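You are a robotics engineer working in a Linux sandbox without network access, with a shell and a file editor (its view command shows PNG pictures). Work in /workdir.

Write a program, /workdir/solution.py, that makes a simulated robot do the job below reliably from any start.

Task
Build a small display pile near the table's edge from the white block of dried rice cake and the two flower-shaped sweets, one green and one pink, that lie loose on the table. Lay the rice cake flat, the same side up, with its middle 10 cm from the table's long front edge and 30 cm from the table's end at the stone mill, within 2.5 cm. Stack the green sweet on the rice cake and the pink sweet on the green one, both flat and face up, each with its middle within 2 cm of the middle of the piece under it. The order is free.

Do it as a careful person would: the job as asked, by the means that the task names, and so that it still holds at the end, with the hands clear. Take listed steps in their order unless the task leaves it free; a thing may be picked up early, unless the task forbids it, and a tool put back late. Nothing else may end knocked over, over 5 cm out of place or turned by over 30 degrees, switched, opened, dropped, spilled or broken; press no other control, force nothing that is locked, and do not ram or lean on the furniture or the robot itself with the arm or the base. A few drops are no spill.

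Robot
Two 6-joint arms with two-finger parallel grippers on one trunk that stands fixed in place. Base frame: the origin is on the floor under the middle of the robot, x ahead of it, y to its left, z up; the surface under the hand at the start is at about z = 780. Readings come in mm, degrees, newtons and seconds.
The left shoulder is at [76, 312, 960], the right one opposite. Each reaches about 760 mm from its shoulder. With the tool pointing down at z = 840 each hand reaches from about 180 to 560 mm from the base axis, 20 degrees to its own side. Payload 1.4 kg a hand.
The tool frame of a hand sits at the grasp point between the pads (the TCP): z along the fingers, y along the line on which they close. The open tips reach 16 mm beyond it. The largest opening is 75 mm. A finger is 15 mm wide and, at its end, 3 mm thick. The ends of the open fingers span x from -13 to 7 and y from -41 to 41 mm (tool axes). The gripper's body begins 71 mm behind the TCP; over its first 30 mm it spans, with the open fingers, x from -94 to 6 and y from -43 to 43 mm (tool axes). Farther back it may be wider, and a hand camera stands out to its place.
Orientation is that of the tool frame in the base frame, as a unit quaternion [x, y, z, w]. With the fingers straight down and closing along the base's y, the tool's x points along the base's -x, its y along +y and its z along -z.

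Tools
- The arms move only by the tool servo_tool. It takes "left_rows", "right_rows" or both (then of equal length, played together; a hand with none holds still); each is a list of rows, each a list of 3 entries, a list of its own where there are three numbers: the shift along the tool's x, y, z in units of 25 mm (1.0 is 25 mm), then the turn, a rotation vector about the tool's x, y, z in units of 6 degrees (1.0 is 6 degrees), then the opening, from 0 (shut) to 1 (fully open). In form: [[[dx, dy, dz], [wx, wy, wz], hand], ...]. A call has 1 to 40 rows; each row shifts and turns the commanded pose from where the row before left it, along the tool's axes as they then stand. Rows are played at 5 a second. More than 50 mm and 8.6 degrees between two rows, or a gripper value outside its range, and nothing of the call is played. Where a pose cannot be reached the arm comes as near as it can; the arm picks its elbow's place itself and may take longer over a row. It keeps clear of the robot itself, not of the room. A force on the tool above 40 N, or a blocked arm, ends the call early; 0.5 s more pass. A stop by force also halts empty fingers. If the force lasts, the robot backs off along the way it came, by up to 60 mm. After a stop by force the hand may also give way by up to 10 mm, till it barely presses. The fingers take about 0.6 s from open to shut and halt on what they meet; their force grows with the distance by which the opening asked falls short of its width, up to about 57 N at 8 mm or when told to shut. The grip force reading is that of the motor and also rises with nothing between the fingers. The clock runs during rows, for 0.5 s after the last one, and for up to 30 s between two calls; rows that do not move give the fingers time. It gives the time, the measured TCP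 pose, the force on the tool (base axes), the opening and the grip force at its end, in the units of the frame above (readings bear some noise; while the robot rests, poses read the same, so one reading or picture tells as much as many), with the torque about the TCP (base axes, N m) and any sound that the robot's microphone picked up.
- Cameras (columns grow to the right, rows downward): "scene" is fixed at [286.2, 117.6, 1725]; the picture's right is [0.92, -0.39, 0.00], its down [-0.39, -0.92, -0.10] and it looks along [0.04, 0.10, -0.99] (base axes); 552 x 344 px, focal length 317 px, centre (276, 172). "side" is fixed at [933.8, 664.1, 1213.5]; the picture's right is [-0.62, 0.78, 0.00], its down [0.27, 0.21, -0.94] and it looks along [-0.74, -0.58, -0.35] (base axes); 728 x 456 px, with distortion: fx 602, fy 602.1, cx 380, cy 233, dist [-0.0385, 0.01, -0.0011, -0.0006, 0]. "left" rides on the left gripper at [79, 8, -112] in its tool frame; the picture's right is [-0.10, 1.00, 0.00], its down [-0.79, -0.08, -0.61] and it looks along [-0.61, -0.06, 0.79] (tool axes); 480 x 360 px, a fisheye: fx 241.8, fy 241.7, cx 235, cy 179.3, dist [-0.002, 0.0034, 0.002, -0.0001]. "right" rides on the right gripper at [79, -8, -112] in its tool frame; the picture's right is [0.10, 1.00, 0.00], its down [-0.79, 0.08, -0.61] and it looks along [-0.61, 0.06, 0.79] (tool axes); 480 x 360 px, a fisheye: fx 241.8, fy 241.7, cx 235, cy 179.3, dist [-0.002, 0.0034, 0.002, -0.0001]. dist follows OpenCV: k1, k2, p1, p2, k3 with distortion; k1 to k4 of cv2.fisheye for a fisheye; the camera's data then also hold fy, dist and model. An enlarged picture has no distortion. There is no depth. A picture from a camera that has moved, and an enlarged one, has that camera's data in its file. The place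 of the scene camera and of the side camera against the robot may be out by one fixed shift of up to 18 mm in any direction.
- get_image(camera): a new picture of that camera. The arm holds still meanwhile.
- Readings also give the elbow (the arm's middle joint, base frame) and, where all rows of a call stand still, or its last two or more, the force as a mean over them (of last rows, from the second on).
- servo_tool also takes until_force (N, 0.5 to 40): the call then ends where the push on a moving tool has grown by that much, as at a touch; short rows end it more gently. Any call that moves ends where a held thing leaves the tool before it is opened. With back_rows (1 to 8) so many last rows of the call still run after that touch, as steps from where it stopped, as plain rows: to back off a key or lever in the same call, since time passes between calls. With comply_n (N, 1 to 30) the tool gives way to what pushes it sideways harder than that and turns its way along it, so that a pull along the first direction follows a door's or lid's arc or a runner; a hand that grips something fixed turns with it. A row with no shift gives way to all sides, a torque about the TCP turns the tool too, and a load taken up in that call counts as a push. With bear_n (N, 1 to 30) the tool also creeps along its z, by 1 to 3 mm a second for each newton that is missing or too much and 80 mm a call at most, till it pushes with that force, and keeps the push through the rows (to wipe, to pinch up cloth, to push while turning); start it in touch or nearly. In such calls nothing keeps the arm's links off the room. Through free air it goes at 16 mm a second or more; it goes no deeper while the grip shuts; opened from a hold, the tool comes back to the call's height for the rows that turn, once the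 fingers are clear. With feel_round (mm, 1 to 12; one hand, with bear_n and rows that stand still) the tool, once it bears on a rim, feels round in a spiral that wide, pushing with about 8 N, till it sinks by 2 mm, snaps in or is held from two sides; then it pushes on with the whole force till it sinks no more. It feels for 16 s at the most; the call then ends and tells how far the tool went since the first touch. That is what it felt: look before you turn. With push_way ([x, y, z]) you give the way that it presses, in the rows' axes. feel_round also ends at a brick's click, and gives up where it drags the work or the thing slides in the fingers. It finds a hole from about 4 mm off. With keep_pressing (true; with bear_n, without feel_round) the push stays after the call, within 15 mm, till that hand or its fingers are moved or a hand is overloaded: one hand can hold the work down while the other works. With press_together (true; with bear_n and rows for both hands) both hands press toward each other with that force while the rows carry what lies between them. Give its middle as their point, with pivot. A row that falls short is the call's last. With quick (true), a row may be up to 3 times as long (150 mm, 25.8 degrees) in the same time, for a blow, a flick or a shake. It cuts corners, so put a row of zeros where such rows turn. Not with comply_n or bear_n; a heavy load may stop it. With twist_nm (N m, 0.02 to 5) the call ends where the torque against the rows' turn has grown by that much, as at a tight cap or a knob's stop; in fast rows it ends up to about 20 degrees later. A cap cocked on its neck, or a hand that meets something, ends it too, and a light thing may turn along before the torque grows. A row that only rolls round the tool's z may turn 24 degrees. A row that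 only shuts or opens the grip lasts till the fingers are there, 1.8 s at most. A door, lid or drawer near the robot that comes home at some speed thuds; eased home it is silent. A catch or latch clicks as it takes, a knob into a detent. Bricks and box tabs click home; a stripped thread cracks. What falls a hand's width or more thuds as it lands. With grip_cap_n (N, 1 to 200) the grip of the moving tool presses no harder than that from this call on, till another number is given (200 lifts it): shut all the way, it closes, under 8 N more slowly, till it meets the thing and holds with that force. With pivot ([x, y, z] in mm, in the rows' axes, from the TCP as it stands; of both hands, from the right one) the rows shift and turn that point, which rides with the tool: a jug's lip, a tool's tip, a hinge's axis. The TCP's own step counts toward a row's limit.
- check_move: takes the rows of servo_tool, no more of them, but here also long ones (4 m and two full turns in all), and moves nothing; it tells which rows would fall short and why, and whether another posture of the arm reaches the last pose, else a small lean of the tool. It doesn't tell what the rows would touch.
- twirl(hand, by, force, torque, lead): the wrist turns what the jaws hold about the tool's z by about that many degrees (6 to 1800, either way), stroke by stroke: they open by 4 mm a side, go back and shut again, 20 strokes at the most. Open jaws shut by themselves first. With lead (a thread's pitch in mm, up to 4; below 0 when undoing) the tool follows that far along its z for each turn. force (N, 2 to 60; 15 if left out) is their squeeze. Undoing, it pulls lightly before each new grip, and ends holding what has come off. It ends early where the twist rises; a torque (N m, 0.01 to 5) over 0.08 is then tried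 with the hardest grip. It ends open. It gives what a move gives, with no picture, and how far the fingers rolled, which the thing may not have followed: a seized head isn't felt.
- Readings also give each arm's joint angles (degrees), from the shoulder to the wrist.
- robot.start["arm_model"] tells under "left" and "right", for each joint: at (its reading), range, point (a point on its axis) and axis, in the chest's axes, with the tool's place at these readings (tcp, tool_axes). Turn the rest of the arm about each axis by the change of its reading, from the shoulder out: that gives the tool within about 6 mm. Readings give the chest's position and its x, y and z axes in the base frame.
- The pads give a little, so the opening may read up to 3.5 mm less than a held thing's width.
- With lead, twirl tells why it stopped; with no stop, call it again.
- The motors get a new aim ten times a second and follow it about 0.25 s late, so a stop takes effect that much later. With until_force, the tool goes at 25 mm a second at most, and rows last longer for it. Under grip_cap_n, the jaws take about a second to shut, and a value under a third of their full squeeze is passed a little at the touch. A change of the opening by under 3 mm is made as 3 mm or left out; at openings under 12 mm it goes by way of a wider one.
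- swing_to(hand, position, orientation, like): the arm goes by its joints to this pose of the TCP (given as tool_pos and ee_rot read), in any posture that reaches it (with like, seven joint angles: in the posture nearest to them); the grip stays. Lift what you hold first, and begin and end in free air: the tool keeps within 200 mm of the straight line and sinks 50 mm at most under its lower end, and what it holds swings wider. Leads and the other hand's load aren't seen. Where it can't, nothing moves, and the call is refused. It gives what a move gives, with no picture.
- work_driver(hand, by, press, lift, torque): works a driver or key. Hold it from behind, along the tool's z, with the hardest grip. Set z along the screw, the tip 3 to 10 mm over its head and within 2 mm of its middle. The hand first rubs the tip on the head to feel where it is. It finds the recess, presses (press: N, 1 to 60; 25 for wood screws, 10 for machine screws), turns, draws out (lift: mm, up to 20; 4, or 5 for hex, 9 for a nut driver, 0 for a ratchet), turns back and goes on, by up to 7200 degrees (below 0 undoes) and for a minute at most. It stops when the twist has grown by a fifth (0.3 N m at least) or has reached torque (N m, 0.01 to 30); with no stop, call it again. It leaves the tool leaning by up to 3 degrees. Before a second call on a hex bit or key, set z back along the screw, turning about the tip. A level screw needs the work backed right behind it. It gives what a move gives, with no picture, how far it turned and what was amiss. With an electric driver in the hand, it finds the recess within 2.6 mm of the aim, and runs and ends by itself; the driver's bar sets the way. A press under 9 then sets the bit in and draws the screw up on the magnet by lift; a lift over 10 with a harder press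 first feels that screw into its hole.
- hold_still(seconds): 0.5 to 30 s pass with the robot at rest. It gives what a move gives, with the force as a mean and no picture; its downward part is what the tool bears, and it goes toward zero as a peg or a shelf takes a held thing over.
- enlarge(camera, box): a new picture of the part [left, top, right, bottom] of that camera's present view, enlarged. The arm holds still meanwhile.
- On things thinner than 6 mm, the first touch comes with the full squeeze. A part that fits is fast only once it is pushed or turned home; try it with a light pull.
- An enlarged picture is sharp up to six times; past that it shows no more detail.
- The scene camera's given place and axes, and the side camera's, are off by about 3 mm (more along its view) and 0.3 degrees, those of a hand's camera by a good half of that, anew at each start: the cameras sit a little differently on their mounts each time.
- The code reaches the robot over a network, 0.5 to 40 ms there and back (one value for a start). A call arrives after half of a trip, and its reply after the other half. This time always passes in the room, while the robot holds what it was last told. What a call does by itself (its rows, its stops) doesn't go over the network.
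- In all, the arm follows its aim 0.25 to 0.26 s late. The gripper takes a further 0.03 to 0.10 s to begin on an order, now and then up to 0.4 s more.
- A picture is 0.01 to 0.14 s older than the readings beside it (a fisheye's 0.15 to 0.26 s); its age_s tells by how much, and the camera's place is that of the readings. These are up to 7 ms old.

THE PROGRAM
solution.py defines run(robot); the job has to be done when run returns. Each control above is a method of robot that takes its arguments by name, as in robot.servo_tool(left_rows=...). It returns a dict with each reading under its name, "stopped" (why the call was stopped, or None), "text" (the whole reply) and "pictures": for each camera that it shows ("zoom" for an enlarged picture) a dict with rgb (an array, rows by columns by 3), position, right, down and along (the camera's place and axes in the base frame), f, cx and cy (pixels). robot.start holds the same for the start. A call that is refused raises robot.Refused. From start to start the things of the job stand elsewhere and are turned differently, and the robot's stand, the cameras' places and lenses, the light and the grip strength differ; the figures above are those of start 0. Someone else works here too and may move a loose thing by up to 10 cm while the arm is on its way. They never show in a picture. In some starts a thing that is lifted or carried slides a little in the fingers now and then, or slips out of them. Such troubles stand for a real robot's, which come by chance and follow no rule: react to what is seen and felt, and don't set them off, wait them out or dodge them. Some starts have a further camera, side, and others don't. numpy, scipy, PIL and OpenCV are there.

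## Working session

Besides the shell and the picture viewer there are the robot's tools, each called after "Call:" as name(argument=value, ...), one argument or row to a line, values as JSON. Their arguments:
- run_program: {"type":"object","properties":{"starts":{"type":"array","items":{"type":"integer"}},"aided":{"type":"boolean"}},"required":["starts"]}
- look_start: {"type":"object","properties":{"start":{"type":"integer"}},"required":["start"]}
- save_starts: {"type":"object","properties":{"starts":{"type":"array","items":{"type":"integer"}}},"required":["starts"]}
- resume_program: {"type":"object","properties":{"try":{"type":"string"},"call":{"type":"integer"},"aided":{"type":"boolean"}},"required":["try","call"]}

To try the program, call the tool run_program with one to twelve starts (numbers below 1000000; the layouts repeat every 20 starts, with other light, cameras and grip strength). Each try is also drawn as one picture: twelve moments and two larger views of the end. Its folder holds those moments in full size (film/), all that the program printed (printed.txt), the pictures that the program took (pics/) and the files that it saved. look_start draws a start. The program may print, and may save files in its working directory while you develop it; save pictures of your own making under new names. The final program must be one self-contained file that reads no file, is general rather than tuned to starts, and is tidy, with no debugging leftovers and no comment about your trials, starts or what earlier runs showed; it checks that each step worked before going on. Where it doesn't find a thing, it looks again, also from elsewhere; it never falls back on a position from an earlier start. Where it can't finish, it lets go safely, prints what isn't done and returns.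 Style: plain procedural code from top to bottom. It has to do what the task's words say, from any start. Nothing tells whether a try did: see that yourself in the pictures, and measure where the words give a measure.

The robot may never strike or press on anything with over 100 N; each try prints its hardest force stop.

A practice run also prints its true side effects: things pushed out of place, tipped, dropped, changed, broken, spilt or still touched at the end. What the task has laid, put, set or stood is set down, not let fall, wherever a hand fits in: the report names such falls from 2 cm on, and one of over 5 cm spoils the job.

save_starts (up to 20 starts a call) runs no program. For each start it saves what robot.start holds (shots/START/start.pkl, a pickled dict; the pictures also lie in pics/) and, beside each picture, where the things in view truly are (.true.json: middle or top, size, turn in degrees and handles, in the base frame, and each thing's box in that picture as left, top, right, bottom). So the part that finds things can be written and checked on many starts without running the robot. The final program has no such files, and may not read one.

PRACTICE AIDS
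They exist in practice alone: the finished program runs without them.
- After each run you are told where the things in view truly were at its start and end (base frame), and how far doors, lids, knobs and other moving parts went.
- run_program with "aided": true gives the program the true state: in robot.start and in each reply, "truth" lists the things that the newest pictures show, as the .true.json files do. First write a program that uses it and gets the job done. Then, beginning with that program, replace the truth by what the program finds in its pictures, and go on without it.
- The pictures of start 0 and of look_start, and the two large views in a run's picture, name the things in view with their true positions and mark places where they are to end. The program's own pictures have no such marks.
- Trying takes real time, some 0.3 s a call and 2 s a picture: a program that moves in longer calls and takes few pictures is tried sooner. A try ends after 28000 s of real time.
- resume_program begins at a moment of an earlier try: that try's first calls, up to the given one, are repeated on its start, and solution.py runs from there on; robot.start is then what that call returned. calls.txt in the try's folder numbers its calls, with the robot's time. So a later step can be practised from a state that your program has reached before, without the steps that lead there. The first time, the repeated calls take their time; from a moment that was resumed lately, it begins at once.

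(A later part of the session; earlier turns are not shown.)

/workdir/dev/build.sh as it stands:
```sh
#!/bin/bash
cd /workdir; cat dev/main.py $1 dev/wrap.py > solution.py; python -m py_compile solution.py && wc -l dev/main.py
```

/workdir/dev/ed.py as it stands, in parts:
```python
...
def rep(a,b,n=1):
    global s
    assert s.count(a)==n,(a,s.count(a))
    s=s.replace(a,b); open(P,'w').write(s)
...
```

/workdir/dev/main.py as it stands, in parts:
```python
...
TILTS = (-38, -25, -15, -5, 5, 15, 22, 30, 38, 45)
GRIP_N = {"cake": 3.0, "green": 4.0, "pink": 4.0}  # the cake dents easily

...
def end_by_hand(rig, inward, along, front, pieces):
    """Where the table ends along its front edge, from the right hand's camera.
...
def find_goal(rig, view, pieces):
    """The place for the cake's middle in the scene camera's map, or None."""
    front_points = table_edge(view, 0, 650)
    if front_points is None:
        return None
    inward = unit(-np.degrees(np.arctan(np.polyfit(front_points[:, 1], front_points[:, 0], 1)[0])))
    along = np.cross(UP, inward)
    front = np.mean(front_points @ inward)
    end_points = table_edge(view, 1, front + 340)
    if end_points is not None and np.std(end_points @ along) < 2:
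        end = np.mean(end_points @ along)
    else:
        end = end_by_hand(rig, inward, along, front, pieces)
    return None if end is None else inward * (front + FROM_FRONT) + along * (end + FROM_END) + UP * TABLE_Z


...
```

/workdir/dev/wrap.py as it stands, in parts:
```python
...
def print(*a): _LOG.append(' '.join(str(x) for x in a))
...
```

```bash
cd /workdir && sed -n 660,960p dev/main.py; cat dev/wrap.py; cat dev/score.py; cat dev/ed.py
```

```text
def free_spot(view, pieces, goal):
    """Bare table between the arms, away from the pieces and from the goal."""
    spots = plan_grid([goal[0] + 15, 0], 180, 15.0, TABLE_Z).reshape(-1, 3)
    spots = spots[np.abs(spots[:, 0] - goal[0] - 15) < 65]
    ring = np.vstack([unit(np.arange(0, 360, 30.0)) * radius for radius in (20, 45)])
    room = np.min([distance_to(piece, spots) for piece in pieces.values()] + [norm(spots - goal, axis=1) - 50], axis=0)
    cost = (norm(spots[:, :2] - [370, 0], axis=1) + 8 * np.maximum(0, 60 - room)
            + 300 * np.mean(~wood_at(view, spots[:, None] + ring)[0], axis=1))
    return spots[cost.argmin()]


# Picking up and setting down

def grasp_pose(piece, tilt, near):
    """The pinch point and tool axes that grasp a piece, turned as little as possible from the axes near."""
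    up = piece["axes"][:, 2]
    if is_tipped(piece):
        axes = max((pointing(heading(up) + yaw, tilt) for yaw in (0, 180)), key=lambda a: np.sum(a * near))
        return piece["foot"] + up * (HEIGHT[piece["name"]] / 2 + 2) + UP * 3, axes
    axes = max((piece["axes"] @ pointing(yaw, tilt) for yaw in range(0, 360, GRASP_STEP[piece["name"]])),
               key=lambda a: np.sum(a * near))
    return piece["foot"] + up * (TIP_GAP - up @ axes @ (TIP - PINCH)), axes


def reach_round(rig, plan, mapped, opening):
    """Bring the open fingers round a mapped piece. Gives the piece as the hand sees it, or None if that failed."""
    hand, name, tilt = plan["hand"], mapped["name"], plan["tilt"]
    for pinch, axes in way_in(rig, plan, mapped["foot"]):
        move(rig, hand, pinch, axes, opening, stride=40.0)
    piece = look_for(rig, hand, name, mapped["foot"], 55, mapped["axes"][:, 2])
    if not piece:
        return None
    # The arm's frame and the map disagree a little; a greater difference means that the piece was moved.
    last_drift, rig["drift"][hand] = rig["drift"][hand], piece["foot"] - mapped["foot"]
    if min(apart(rig["drift"][hand], last_drift), apart(piece["foot"], mapped["foot"])) > 35:
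        return None
    pinch, axes = grasp_pose(piece, tilt, tool_pose(rig, hand)[1])
    forces = []
    for gap in (40, 16, 0, 0, 0, 0):
        up = UP if is_tipped(piece) else piece["axes"][:, 2]
        aim = drawn_back(pinch + up * min(gap, 16), plan["yaw"], plan["approach"], max(gap - 16, 0))
        if not move(rig, hand, aim, axes, stride=12.0 if gap else 5.0):
            return None
        forces.append(rig["read"][hand + "_wrist_force"][2])
        if gap or tilt < 40 or is_tipped(piece):  # else the camera would see a flat piece almost edge on
            piece = look_for(rig, hand, name, piece["foot"], 14, piece["axes"][:, 2], 4.0 if gap > 16 else FIXED)
        if not piece:
            return None
        pinch, axes = grasp_pose(piece, tilt, axes)
        miss = np.abs(pointing(0, tilt) @ axes.T @ (tool_pose(rig, hand)[0] - pinch))
        touching = gap == 0 and forces[-1] > max(forces[:2]) + 2.2
        if np.all(miss < ([7, 8, 5] if touching else [3.5, 4.5, 1.7])):
            break
    if touching:
        ease_off(rig, hand, up)
    return piece if np.all(miss < [7, 8, 5]) else None


def holding(rig, hand, width):
    return 0.7 * width < rig["read"][hand + "_gripper_width"] < width + 5


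def held_piece(rig, hand, view, grip):
    """The piece in the fingers as a picture shows it; grip is that piece in the tool's frame and is updated."""
    pinch, axes = tool_pose(rig, hand)
    fits = [fit_piece(view, dict(grip, foot=pinch + axes @ (grip["foot"] + [slide, 0, 0]), axes=axes @ grip["axes"]), 8, 5)
            for slide in (0, -5, 5, -10, 10)]
    best = best_fit(fits)
    if best["support"] > 0.5:
        grip.update(foot=(best["foot"] - pinch) @ axes, axes=axes.T @ best["axes"])
    return dict(best, foot=pinch + axes @ grip["foot"], axes=axes @ grip["axes"])


def lower(rig, hand, up, depth):
    """Go down in small steps by a depth, or till the held piece bears lightly on something. Tells if it does."""
    start, sunk, forces = tool_pose(rig, hand)[0], [0.0], []
    while sunk[-1] < depth - 0.5 and len(sunk) < depth + 7:
        pinch, axes = tool_pose(rig, hand)
        if not move(rig, hand, pinch - up * min(2.0, depth - sunk[-1] + 0.5), axes, rest=3):
            break
        sunk.append((start - tool_pose(rig, hand)[0]) @ up)
        forces.append(rig["read"][hand + "_wrist_force"][2])
        stalled = len(sunk) > 4 and sunk[-1] - sunk[-4] < 1.3
        if forces[-1] > (2.5 if stalled else min(6.0, np.median(forces[:-2] or [2.0]) + 2.2)):
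            return True
    return False


def ease_off(rig, hand, up):
    """Lift the hand by a hair, so that its fingertips don't drag on what is under them."""
    start = tool_pose(rig, hand)[0]
    for _ in range(5):
        pinch, axes = tool_pose(rig, hand)
        if (pinch - start) @ up > 1.2:
            break
        move(rig, hand, pinch + up * 2.5, axes, rest=2)


def bring_over(rig, plan, grip, width, seat, below):
    """Carry the held piece low over the table to just above a seat, found anew on the piece below if there is one.

    Gives the seat, the upward direction there and the gap that is left, or None if that failed.
    """
    hand = plan["hand"]
    pinch, axes = tool_pose(rig, hand)
    foot = pinch + axes @ grip["foot"]
    axes = turn(UP * wrapped(plan["place_yaw"] - plan["yaw"])) @ axes
    up, low = axes @ grip["axes"][:, 2], foot[2] + plan["lift"]
    stages = [np.r_[seat[:2], max(low, seat[2] + 22) if below else low]]
    if below and apart(foot, seat) > 110:
        stages.insert(0, np.r_[(seat + (foot - seat) * 85 / apart(foot, seat))[:2], low])
    for stage in stages:
        aim = stage - axes @ grip["foot"]
        if not (rise_to(rig, hand, aim[2]) and holding(rig, hand, width) and move(rig, hand, aim, axes, stride=20.0)):
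            return None
    for look, gap in enumerate((14, 7, 7, 7) if below else (18,)):
        if not holding(rig, hand, width):
            return None
        reach = 40 if below and look == 0 else 12
        view = enlarged_view(rig, hand, (seat + tool_pose(rig, hand)[0]) / 2, reach + 45)
        held = held_piece(rig, hand, view, grip)
        base = below and look < 2 and find_in(view, below, seat - up * HEIGHT[below], reach, up, FIXED if look else 4.0)
        seat = top_of(base) if base else seat
        if look == 0:
            if below and not base:
                return None
            up = base["axes"][:, 2] if base else up
            axes = turn(np.degrees(np.cross(held["axes"][:, 2], up))) @ tool_pose(rig, hand)[1]
        elif look > 1 and norm(np.cross(held["foot"] - seat, up)) < 4:
            break
        if not move(rig, hand, seat + up * gap - axes @ grip["foot"], axes, stride=8.0):
            return None
    pinch, axes = tool_pose(rig, hand)
    return seat, up, (pinch + axes @ grip["foot"] - seat) @ up


def well_seated(rig, hand, name, seat, up):
    """Lift the open hand off a piece and see whether that lies flat on its seat."""
    rise_to(rig, hand, seat[2] + 45)
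    piece = look_for(rig, hand, name, seat, 14)
    return bool(piece) and apart(piece["foot"], seat) < 12 and abs((piece["foot"] - seat) @ up) < 7 and (
        piece["axes"][:, 2] @ up > np.cos(np.radians(8)))


def take_hold(rig, plan, mapped, width):
    """Shut the fingers gently on a mapped piece. Gives the piece as the hand saw it, or None if it isn't held."""
    piece = reach_round(rig, plan, mapped, opening_for(width))
    if not piece:
        return None
    set_fingers(rig, plan["hand"], 0, grip_cap_n=GRIP_N[piece["name"]])
    if holding(rig, plan["hand"], width):
        return piece
    set_fingers(rig, plan["hand"], opening_for(width))
    return None


def carry(rig, plan, mapped, target, below):
    """Take a piece to a mapped target and set it down there; where that fails, put it back. Tells if it worked."""
    hand, name = plan["hand"], mapped["name"]
    width = grip_width(mapped, pointing(plan["yaw"], 0))
    piece = take_hold(rig, plan, mapped, width)
    if not piece:
        return False
    pinch, axes = tool_pose(rig, hand)
    squeeze = np.diag([1, min(1, (rig["read"][hand + "_gripper_width"] + 1) / width), 1])
    grip = {"name": name, "foot": (piece["foot"] - pinch) @ axes * [1, 0, 1], "axes": squeeze @ axes.T @ piece["axes"]}
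    over = bring_over(rig, plan, grip, width, target + rig["drift"][hand], below)
    if not holding(rig, hand, width):
        return False
    if over:
        seat, up, gap = over
        if lower(rig, hand, up, gap - RELEASE_GAP if below else gap + 25) and below:
            ease_off(rig, hand, up)
    else:
        rise_to(rig, hand, max(pinch[2] + 25, target[2] + 35))
        move(rig, hand, np.r_[pinch[:2], tool_pose(rig, hand)[0][2]], axes, stride=20.0)
        lower(rig, hand, UP, tool_pose(rig, hand)[0][2] - pinch[2] + 2)
    set_fingers(rig, hand, opening_for(width))
    if over and (name == "cake" or below and well_seated(rig, hand, name, seat, up)):
        rig["seated"].add(name)
    return bool(over)


def turn_over(rig, plan, mapped, target):
    """Take a tipped sweet to a target, turn it toward face up and let it settle there. Tells if it was held."""
    hand, width = plan["hand"], grip_width(mapped, pointing(plan["yaw"], 0))
    if not take_hold(rig, plan, mapped, width):
        return False
    z = tool_pose(rig, hand)[0][2]
    rise_to(rig, hand, z + plan["lift"] + 8)
    for height in (plan["lift"] + 8, 22):
        move(rig, hand, np.r_[target[:2], z + height], pointing(plan["place_yaw"], plan["place_tilt"]), stride=20.0)
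        if not holding(rig, hand, width):
            return False
    lower(rig, hand, UP, 55)
    ease_off(rig, hand, UP)
    set_fingers(rig, hand, opening_for(width))
    return True


# The job

def next_step(rig, pieces, goal):
    """The piece to move next, its target (None for any free spot) and the piece to set it on; None when all is done."""
    cake, green, pink = (pieces.get(name) for name in ("cake", "green", "pink"))
    for sweet in (pink, green):
        if sweet and not lies_right(sweet):
            return sweet["name"], None, None
    stacked = [sweet for sweet in (pink, green) if sweet and is_raised(sweet)]
    tolerance = 16 if stacked else min(15, 5 + 3 * rig["cake_moves"])
    cake_placed = "cake" in rig["seated"] and apart(cake["foot"], goal) < tolerance
    if stacked:
        top = stacked[0]
        sound = cake_placed and top["name"] in rig["seated"] and apart(top["foot"], cake["foot"]) < 12 + 5 * (top is pink)
        if top is pink:
            return None if sound and "green" in rig["seated"] else ("pink", None, None)
        if sound:
            return "pink", top_of(green), "green"
        return ("green", top_of(cake), "cake") if cake_placed else ("green", None, None)
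    if cake_placed:
        return "green", top_of(cake), "cake"
    for sweet in (pink, green):
        if sweet and apart(sweet["foot"], goal) < 75:
            return sweet["name"], None, None
    return "cake", goal, None


def take_step(rig, view, pieces, goal, name, target, below):
    """Move a piece to its target, by way of a free spot if no one hand reaches both places well."""
    piece, others = pieces[name], [other for key, other in pieces.items() if key != name]
    plan = None if target is None else plan_carry(rig, view, piece, others, target)
    if not plan or plan["cost"] > 14:
        spot = free_spot(view, pieces, goal)
        relay = plan_carry(rig, view, piece, others, spot)
        if relay and (not plan or relay["cost"] < plan["cost"] - 6 and apart(spot, piece["foot"]) > 110):
            plan, target, below = relay, spot, None
    if not plan:
        return False
    rig["seated"].discard(name)
    if carry(rig, plan, piece, target, below) if lies_right(piece) else turn_over(rig, plan, piece, target):
        rig["cake_moves"] += target is goal
    else:
        rig["failed"][name].append(dict(plan, ended_at=np.r_[tool_pose(rig, plan["hand"])[0][:2], TABLE_Z]))
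    park(rig, plan["hand"])
    return True


def run(robot):
    rig = {"robot": robot, "read": robot.start, "seated": set(), "cake_moves": 0,
           "opening": {hand: FULL_OPENING for hand in SIDE},
           "drift": {hand: np.zeros(3) for hand in SIDE}, "failed": {name: [] for name in HEIGHT},
           "lenses": {camera: make_view(robot.start["pictures"][camera]) for camera in ("scene", *SIDE)}}
    for hand in SIDE:
        pinch, axes = tool_pose(rig, hand)
        lens = rig["lenses"][hand]
        lens["position"], lens["axes"] = (lens["position"] - pinch) @ axes, axes.T @ lens["axes"]
    for hand in SIDE:
        park(rig, hand)

    goal, setbacks = None, []
    for _ in range(24):
        if len(setbacks) == 3:
            break
        view, pieces = survey(rig)
        goal = find_goal(rig, view, pieces) if goal is None else goal
        if goal is None or "cake" not in pieces:
            setbacks.append("the table's edges weren't found" if goal is None else "the rice cake wasn't found")
            continue
        check_sweets(rig, view, pieces, goal)
        step = next_step(rig, pieces, goal)
        if step is None:
            print("The pile is built.")
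            return
        name = step[0]
        piece = pieces.get(name) or search_by_hand(rig, name)
        if not piece:
            setbacks.append(f"the {name} sweet wasn't found")
        elif not take_step(rig, view, dict(pieces, **{name: piece}), goal, *step):
            setbacks.append(f"no hand reaches the {name} piece")
    print("The pile isn't finished:", setbacks[-1] if setbacks else "the pieces didn't stay where they were put")


# ---- development logging ----
import pickle as _pk, traceback as _tb
_STACK = []; _LOG = []; _PICS = []; _run = run; _print = print
np.set_printoptions(suppress=True, precision=1, linewidth=200)
def print(*a): _LOG.append(' '.join(str(x) for x in a))
def _short(x):
    if isinstance(x, dict):
        if 'foot' in x and 'name' in x:
            return f"{x['name']} {x['foot']} up{np.degrees(x['axes'][:2,2])} yaw{heading(x['axes'][:,0]):.0f} s{x.get('support',0):.2f} c{x.get('off_colour',0):.2f} d{int(x.get('dotted',0))}"
        if 'cost' in x: return str({k: (round(float(v),1) if k != 'hand' else v) for k, v in x.items()})
        return '{..}'
    if isinstance(x, (list, tuple)): return '[' + ', '.join(_short(y) for y in x) + ']'
    return str(x)
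def _truth(r):
    return [(t['name'][:6], np.array(t['centre']), round(t.get('yaw', 0))) for t in r.get('truth', []) if 'cake' in t['name'] or 'sweet' in t['name']]
class _Robot:
    def __init__(s, r): s.r = r; s.start = r.start; s.Refused = r.Refused; s.n = 0; s.truth = None
    def __getattr__(s, k):
        def f(**a):
            out = getattr(s.r, k)(**a); s.n += 1
            if k == 'servo_tool':
                h = 'left' if 'left_rows' in a else 'right'
                print(f"#{s.n} t{out['time']} {h[0]} rows{len(a[h+'_rows'])} {np.array(out[h+'_tool_pos'])} F{out[h+'_wrist_force']} w{out[h+'_gripper_width']} g{out[h+'_grip_force']} j{np.round(out[h+'_joint angles']).astype(int).tolist()}", out['stopped'] or '', [l for l in out['text'].split('\n') if 'sound' in l or 'heard' in l or 'short' in l] or '')
            else:
                print(f'#{s.n} {k}', a, _truth(out) or ''); s.truth = out.get('truth')
                for p in out.get('pictures', {}).values(): p['n'] = s.n
            return out
        return f
def _logged(name):
    fn = globals()[name]
    def g(*a, **k):
        _STACK.append(name); out = fn(*a, **k); _STACK.pop()
        if _STACK[-1:] == ['fits_at_any_slant']: return out
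        keep = out
        if name == 'fits_at_any_slant': out = best_fit(out)
        print('  >', name, _short(out))
        if name in ('find_in', 'held_piece', 'fits_at_any_slant'):
            v = a[0] if name != 'held_piece' else a[2]
            _PICS.append(dict(fn=name, view={q: w for q, w in v.items() if q != 'tint'}, args=a[1:] if name != 'held_piece' else a[3:], out=out))
        return keep
    globals()[name] = g
for _n in ('find_in', 'held_piece', 'plan_carry', 'find_goal', 'end_by_hand', 'reach_round', 'bring_over', 'carry', 'free_spot', 'search_by_hand', 'next_step', 'well_seated', 'lower', 'ease_off', 'inspect', 'fits_at_any_slant', 'turn_over'):
    if _n in globals(): _logged(_n)
def run(robot):
    try: _run(_Robot(robot))
    except Exception: print(_tb.format_exc()); _print('CRASH', _tb.format_exc()[-400:])
    open('dbg.txt', 'w').write('\n'.join(_LOG)); _pk.dump(_PICS, open('fits.pkl', 'wb'))
    _print(len(_LOG), 'lines;', _LOG[-1][:150])
import sys,re,glob,numpy as np
for d in sorted(glob.glob(f'/workdir/runs/{sys.argv[1]}_start*'),key=lambda d:int(d.split('start')[1])):
    t=open(d+'/dbg.txt').read()
    L=t.split('\n')
    steps=[]
    for l in L:
        if '> next_step' in l: steps.append(l.split('next_step ')[1][:60].split(',')[0].strip('[')+('*' if 'None, None' in l and '[' not in l.split('next_step [')[-1] else ''))
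        if '> plan_carry {' in l:
            p=eval(l.split('plan_carry')[1]);steps[-1]+=f":{p['hand'][0]}{p['tilt']:.0f}"+(f">{p['place_tilt']:.0f}" if p['tilt']!=p['place_tilt'] else '')
        if '> reach_round None' in l: steps[-1]+='!R'
        if '> bring_over None' in l: steps[-1]+='!B'
        if '> well_seated False' in l: steps[-1]+='!S'
        if '> carry False' in l: steps[-1]+='!'
        if '> inspect' in l: steps.append('[I '+('None' if 'inspect None' in l else re.search(r'up\[[^\]]*\]',l).group(0).replace(' ','_')+re.search(r's0\.\d+',l).group(0))+']')
        if '> turn_over' in l: steps[-1]+='T'+('!' if 'False' in l else '')
        if 'end_by_hand' in l: steps.append('EBH')
    flags=set(re.findall(r"heard: \w+|short by|Traceback",t))|set(m[:50] for m in re.findall(r"j\[[^\]]*\] ([a-z][^\[\n]*)",t))
    print(d.split('start')[1],' '.join(steps),flags or '')
import re
P='/workdir/dev/main.py'
s=open(P).read()
def rep(a,b,n=1):
    global s
    assert s.count(a)==n,(a,s.count(a))
    s=s.replace(a,b); open(P,'w').write(s)
def func(name,new):
    global s
    m=re.search(r'^def '+name+r'\(.*?(?=^\n\n(?:def |# )|\Z)',s,re.S|re.M)
    assert m,name
    s=s[:m.start()]+new.strip('\n')+'\n'+s[m.end():]; open(P,'w').write(s)
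```

```bash
cd /workdir && cat dev/p_grip.py; cat dev/slips.py; ls runs | sed 's/_start.*//' | uniq -c | tail -12; python dev/slips.py 015 | tail -30
```

```text
class Done(BaseException): pass
def fingers(rig, hand, openings, **options):
    r = rig['robot'].r.servo_tool(**{hand + '_rows': [[[0,0,0],[0,0,0], o / 75] for o in openings]}, **options)
    t = r['time'] - rig['read']['time']
    rig['read'] = r
    return f"{r[hand+'_gripper_width']},{r[hand+'_grip_force']},{t:.1f},{int(bool(r['stopped']))}"
STRAT = {'c3': (4, 3), 'c2': (4, 2), 'c1.5': (4, 1.5)}
def take_hold(rig, plan, mapped, width):
    hand = plan['hand']
    rng = np.random.default_rng(1)
    for block in range(6):
        piece = reach_round(rig, plan, mapped, opening_for(width)) or reach_round(rig, plan, mapped, opening_for(width))
        if piece:
            for cycle in range(14):
                for key, (rows, cap) in STRAT.items():
                    fingers(rig, hand, [rng.uniform(67, 70)])
                    print('G', key, fingers(rig, hand, [0] * rows, grip_cap_n=cap), fingers(rig, hand, [0]))
            fingers(rig, hand, [75])
        park(rig, hand)
        mapped = survey(rig)[1]['cake']
    raise Done
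_run0 = run
def run(robot):
    try: _run0(robot)
    except Done: pass

_gw = grip_width
_pc = plan_carry
def plan_carry(*a):
    global grip_width
    grip_width = lambda p, ax: 100 - _gw(p, ax)
    out = _pc(*a)
    grip_width = _gw
    return out
import re,glob,sys,numpy as np,collections
rows=[]
for f in sorted(glob.glob('runs/0*/dbg.txt')):
    r=int(f.split('/')[1][:3])
    if r<int(sys.argv[1]) or 22<=r<=26: continue
    L=open(f).read().split('\n')
    for i,l in enumerate(L):
        m=re.match(r'  > reach_round (cake|green|pink)',l)
        if not m: continue
        seq=[]
        for x in L[i+1:]:
            if x.startswith('  > carry') or x.startswith('  > turn_over'): break
            q=re.search(r'#(\d+) t.*?\[\s*([-\d.]+)\s+([-\d.]+)\s+([-\d.]+)\s*\].* w([\d.]+) g([\d.]+)',x)
            if q: seq.append((float(q.group(5)),float(q.group(6)),'left the' in x,int(q.group(1)),float(q.group(4))))
        if len(seq)<2 or seq[0][0]<20: continue
        slip=[k for k,s in enumerate(seq) if k and (s[2] or s[0]<20)]
        g=np.mean([s[1] for s in seq[:slip[0] if slip else 3]])
        rows.append((m.group(1)=='cake',g,bool(slip)))
        if slip: print(f.split('/')[1],m.group(1),'g%.1f'%g,'at move',slip[0],'call',seq[slip[0]][3],'dz %.0f'%(seq[slip[0]][4]-seq[0][4]))
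R=np.array(rows,float)
for c,th in ((1,3),(0,5.3)):
    for lo in (1,0):
        s=R[(R[:,0]==c)&((R[:,1]<th)==lo)]; print('cake' if c else 'sweet','light' if lo else 'firm',len(s),int(s[:,2].sum()))
      4 009
      6 016
      8 017
      6 018
      5 019
      6 020
     12 021
      1 022
      6 023
      4 024
      6 025
      6 026
017_start16 cake g1.9 at move 2 call 62 dz 34
017_start16 pink g4.6 at move 3 call 121 dz 54
017_start28 cake g2.0 at move 1 call 65 dz 24
017_start28 green g5.2 at move 3 call 134 dz 43
017_start476 cake g2.2 at move 1 call 39 dz 24
017_start476 green g6.8 at move 3 call 171 dz 44
018_start61 green g7.2 at move 24 call 314 dz -11
019_start436 cake g3.3 at move 3 call 81 dz 19
019_start63 cake g2.0 at move 4 call 437 dz 20
021_start102 cake g1.9 at move 22 call 40 dz -1
021_start104 cake g2.4 at move 3 call 20 dz 44
021_start16 cake g2.0 at move 2 call 103 dz 19
021_start476 cake g2.2 at move 3 call 43 dz 46
021_start65 green g4.3 at move 3 call 102 dz 39
cake light 38 8
cake firm 37 1
sweet light 21 3
sweet firm 152 2
```

```bash
cd /workdir && cat > /tmp/n.py <<'E'
import re,glob,numpy as np
for f in sorted(glob.glob('runs/0*/dbg.txt')):
    r=int(f.split('/')[1][:3])
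    if r<10 or 22<=r<=26: continue
    L=open(f).read().split('\n'); goal=None; out=[]; placed=False; last=None; ebh=False
    for l in L:
        if '> end_by_hand' in l: ebh=True
        m=re.match(r'  > find_goal \[(.*)\]',l)
        if m: goal=np.array(m.group(1).split(),float)
        m=re.match(r'  > find_in cake \[(.*?)\]',l)
        if m: last=np.array(m.group(1).split(),float)
        if '> next_step' in l:
            if placed and goal is not None: out.append(round(float(np.linalg.norm((last-goal)[:2]))))
            placed='[cake' in l
    print(f.split('/')[1],'EBH' if ebh else '',out, end=' | ')
E
python /tmp/n.py; cat dev/err.py; python dev/err.py 021 017 | tail -30
```

```text
016_start218 EBH [8] | 016_start249 EBH [283, 4] | 016_start436 EBH [18, 9] | 016_start61  [285, 6] | 016_start62  [169, 168, 287, 254, 168, 337, 169, 168, 9] | 016_start65  [174, 12, 8] | 017_start13  [2] | 017_start16  [17, 8] | 017_start18  [10] | 017_start25  [12, 77, 5] | 017_start256 EBH [16, 11] | 017_start28  [14, 16, 9] | 017_start476 EBH [323, 285, 285, 12, 8] | 017_start696 EBH [18, 11] | 018_start218 EBH [9, 0] | 018_start249 EBH [6] | 018_start436 EBH [17, 10] | 018_start61  [2] | 018_start62  [201, 4] | 018_start65  [15, 4] | 019_start218 EBH [12, 3] | 019_start249 EBH [4] | 019_start436 EBH [17, 10, 5] | 019_start61  [2] | 019_start63  [7, 2, 6] | 020_start12  [19, 5] | 020_start4  [4] | 020_start436 EBH [17, 10] | 020_start61  [324, 10, 8] | 020_start63  [5] | 020_start7  [270, 270, 270, 270, 270, 270, 270, 270, 270, 270, 270, 270, 270, 270, 270, 270, 270, 270, 270, 270, 270, 270, 270] | 021_start101  [1] | 021_start102  [8] | 021_start103 EBH [10, 4] | 021_start104  [225, 6] | 021_start106  [8] | 021_start110  [162, 7] | 021_start16  [18, 11, 5, 8] | 021_start256 EBH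 [17, 7] | 021_start28  [16, 6] | 021_start476 EBH [211, 10, 13, 10] | 021_start65  [14, 10] | 021_start7  [8] | import sys,re,glob,numpy as np,json
np.set_printoptions(suppress=True,precision=1)
def arr(s): return np.array([float(x) for x in s.replace(',',' ').split()])
for run in sys.argv[1:]:
  for d in sorted(glob.glob(f'/workdir/runs/{run}_start*'),key=lambda d:int(d.split('start')[1])):
    L=open(d+'/dbg.txt').read().split('\n')
    s=int(d.split('start')[1])
    T=json.load(open(glob.glob(f'/workdir/shots/{s%20}/pics/*scene.true.json')[0]))
    T=T if isinstance(T,list) else T.get('things',T)
    strip=[t for t in T if 'strip' in t['name']][0]; c=strip.get('top',strip.get('centre')); tg=np.array([c[0]-40,c[1]-450])
    goal=arr([l for l in L if '> find_goal [' in l][0].split('[')[1].split(']')[0])[:2]
    hist=[];cam=None;tr=None
    for l in L:
        if 'get_image' in l or ' enlarge ' in l:
            cam=re.search(r"camera': '(\w)",l).group(1)
            m=re.search(r"dried ', array\(\[([^\]]*)\]",l)
            if m: tr=arr(m.group(1))[:2]
        if '> find_in cake' in l and cam=='s':
            m=arr(l.split('[')[1].split(']')[0])[:2]
            if not hist or np.linalg.norm(hist[-1]-(m-goal))>1.5: hist.append(m-goal)
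            last=(m,tr)
    ge=goal+last[1]-last[0]-tg if last[1] is not None else None
    print(run,s,'EBH' if any('end_by_hand' in l for l in L) else '   ','goal err',ge,'placed',[h.round().tolist() for h in hist if np.linalg.norm(h)<60])
021 7     goal err [-1.7 -0.9] placed [[-0.0, 8.0]]
021 16     goal err [0.2 0.9] placed [[14.0, 11.0], [8.0, 8.0], [1.0, 4.0], [6.0, -5.0]]
021 28     goal err [-0.2 -2.7] placed [[-15.0, -4.0], [0.0, 6.0]]
021 65     goal err [-1.8 -1.6] placed [[-8.0, 12.0], [6.0, 9.0]]
021 101     goal err [-0.7 -2.9] placed [[-1.0, 1.0]]
021 102     goal err [-1.4 -1. ] placed [[8.0, -2.0], [9.0, -2.0], [11.0, -1.0], [13.0, 0.0]]
021 103 EBH goal err [0.8 4. ] placed [[-9.0, -5.0], [-4.0, 0.0]]
021 104     goal err [0.1 0.6] placed [[-3.0, 5.0]]
021 106     goal err [-1.2 -0.3] placed [[7.0, 2.0]]
021 110     goal err [-1.2 -1.1] placed [[6.0, 2.0]]
021 256 EBH goal err [0.4 2. ] placed [[12.0, 12.0], [4.0, 6.0]]
021 476 EBH goal err [0.5 5.6] placed [[-0.0, 10.0], [13.0, 1.0], [10.0, -2.0]]
017 13     goal err [-1.4 -2.5] placed [[-1.0, -2.0]]
017 16     goal err [0.2 0.6] placed [[11.0, 12.0], [2.0, 7.0]]
017 18     goal err [-1.6 -1.7] placed [[-9.0, -2.0]]
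017 25     goal err [0.  0.1] placed [[-5.0, 11.0], [4.0, 3.0]]
017 28     goal err [-0.5 -3.5] placed [[-14.0, -3.0], [-16.0, 1.0], [-3.0, 9.0]]
017 256 EBH goal err [-0.3 10.3] placed [[12.0, 11.0], [10.0, 5.0]]
017 476 EBH goal err [-0.1  8.8] placed [[9.0, 8.0], [6.0, 5.0]]
017 696 EBH goal err [-0.7  9.1] placed [[11.0, 14.0], [5.0, 10.0]]
```

```bash
cd /workdir/dev && cp main.py main_026.py && python - <<'E'
from ed import *
rep('GRIP_N = {"cake": 3.0, "green": 4.0, "pink": 4.0}','GRIP_N = {"cake": 2.0, "green": 5.0, "pink": 5.0}')
rep('''    """The place for the cake's middle in the scene camera's map, or None."""''','''    """The place for the cake's middle in the scene camera's map, or None. The surer it is, the more leeway."""''')
rep('''        end = np.mean(end_points @ along)
    else:
        end = end_by_hand(rig, inward, along, front, pieces)
''','''        end, rig["leeway"] = np.mean(end_points @ along), 10
    else:
        end, rig["leeway"] = end_by_hand(rig, inward, along, front, pieces), 6
''')
rep('''    tolerance = 16 if stacked else min(15, 5 + 3 * rig["cake_moves"])
''','''    tolerance = rig["leeway"] + 2 * min(rig["cake_moves"], 3) + 5 * bool(stacked)
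''')
rep('''"seated": set(), "cake_moves": 0,
''','''"seated": set(), "cake_moves": 0, "leeway": 0,
''')
E
./build.sh; awk 'length>120{print FILENAME": "FNR": "length}' main.py
```

```text
941 dev/main.py
main.py: 441: 123
main.py: 565: 129
main.py: 580: 124
main.py: 727: 123
main.py: 875: 122
```

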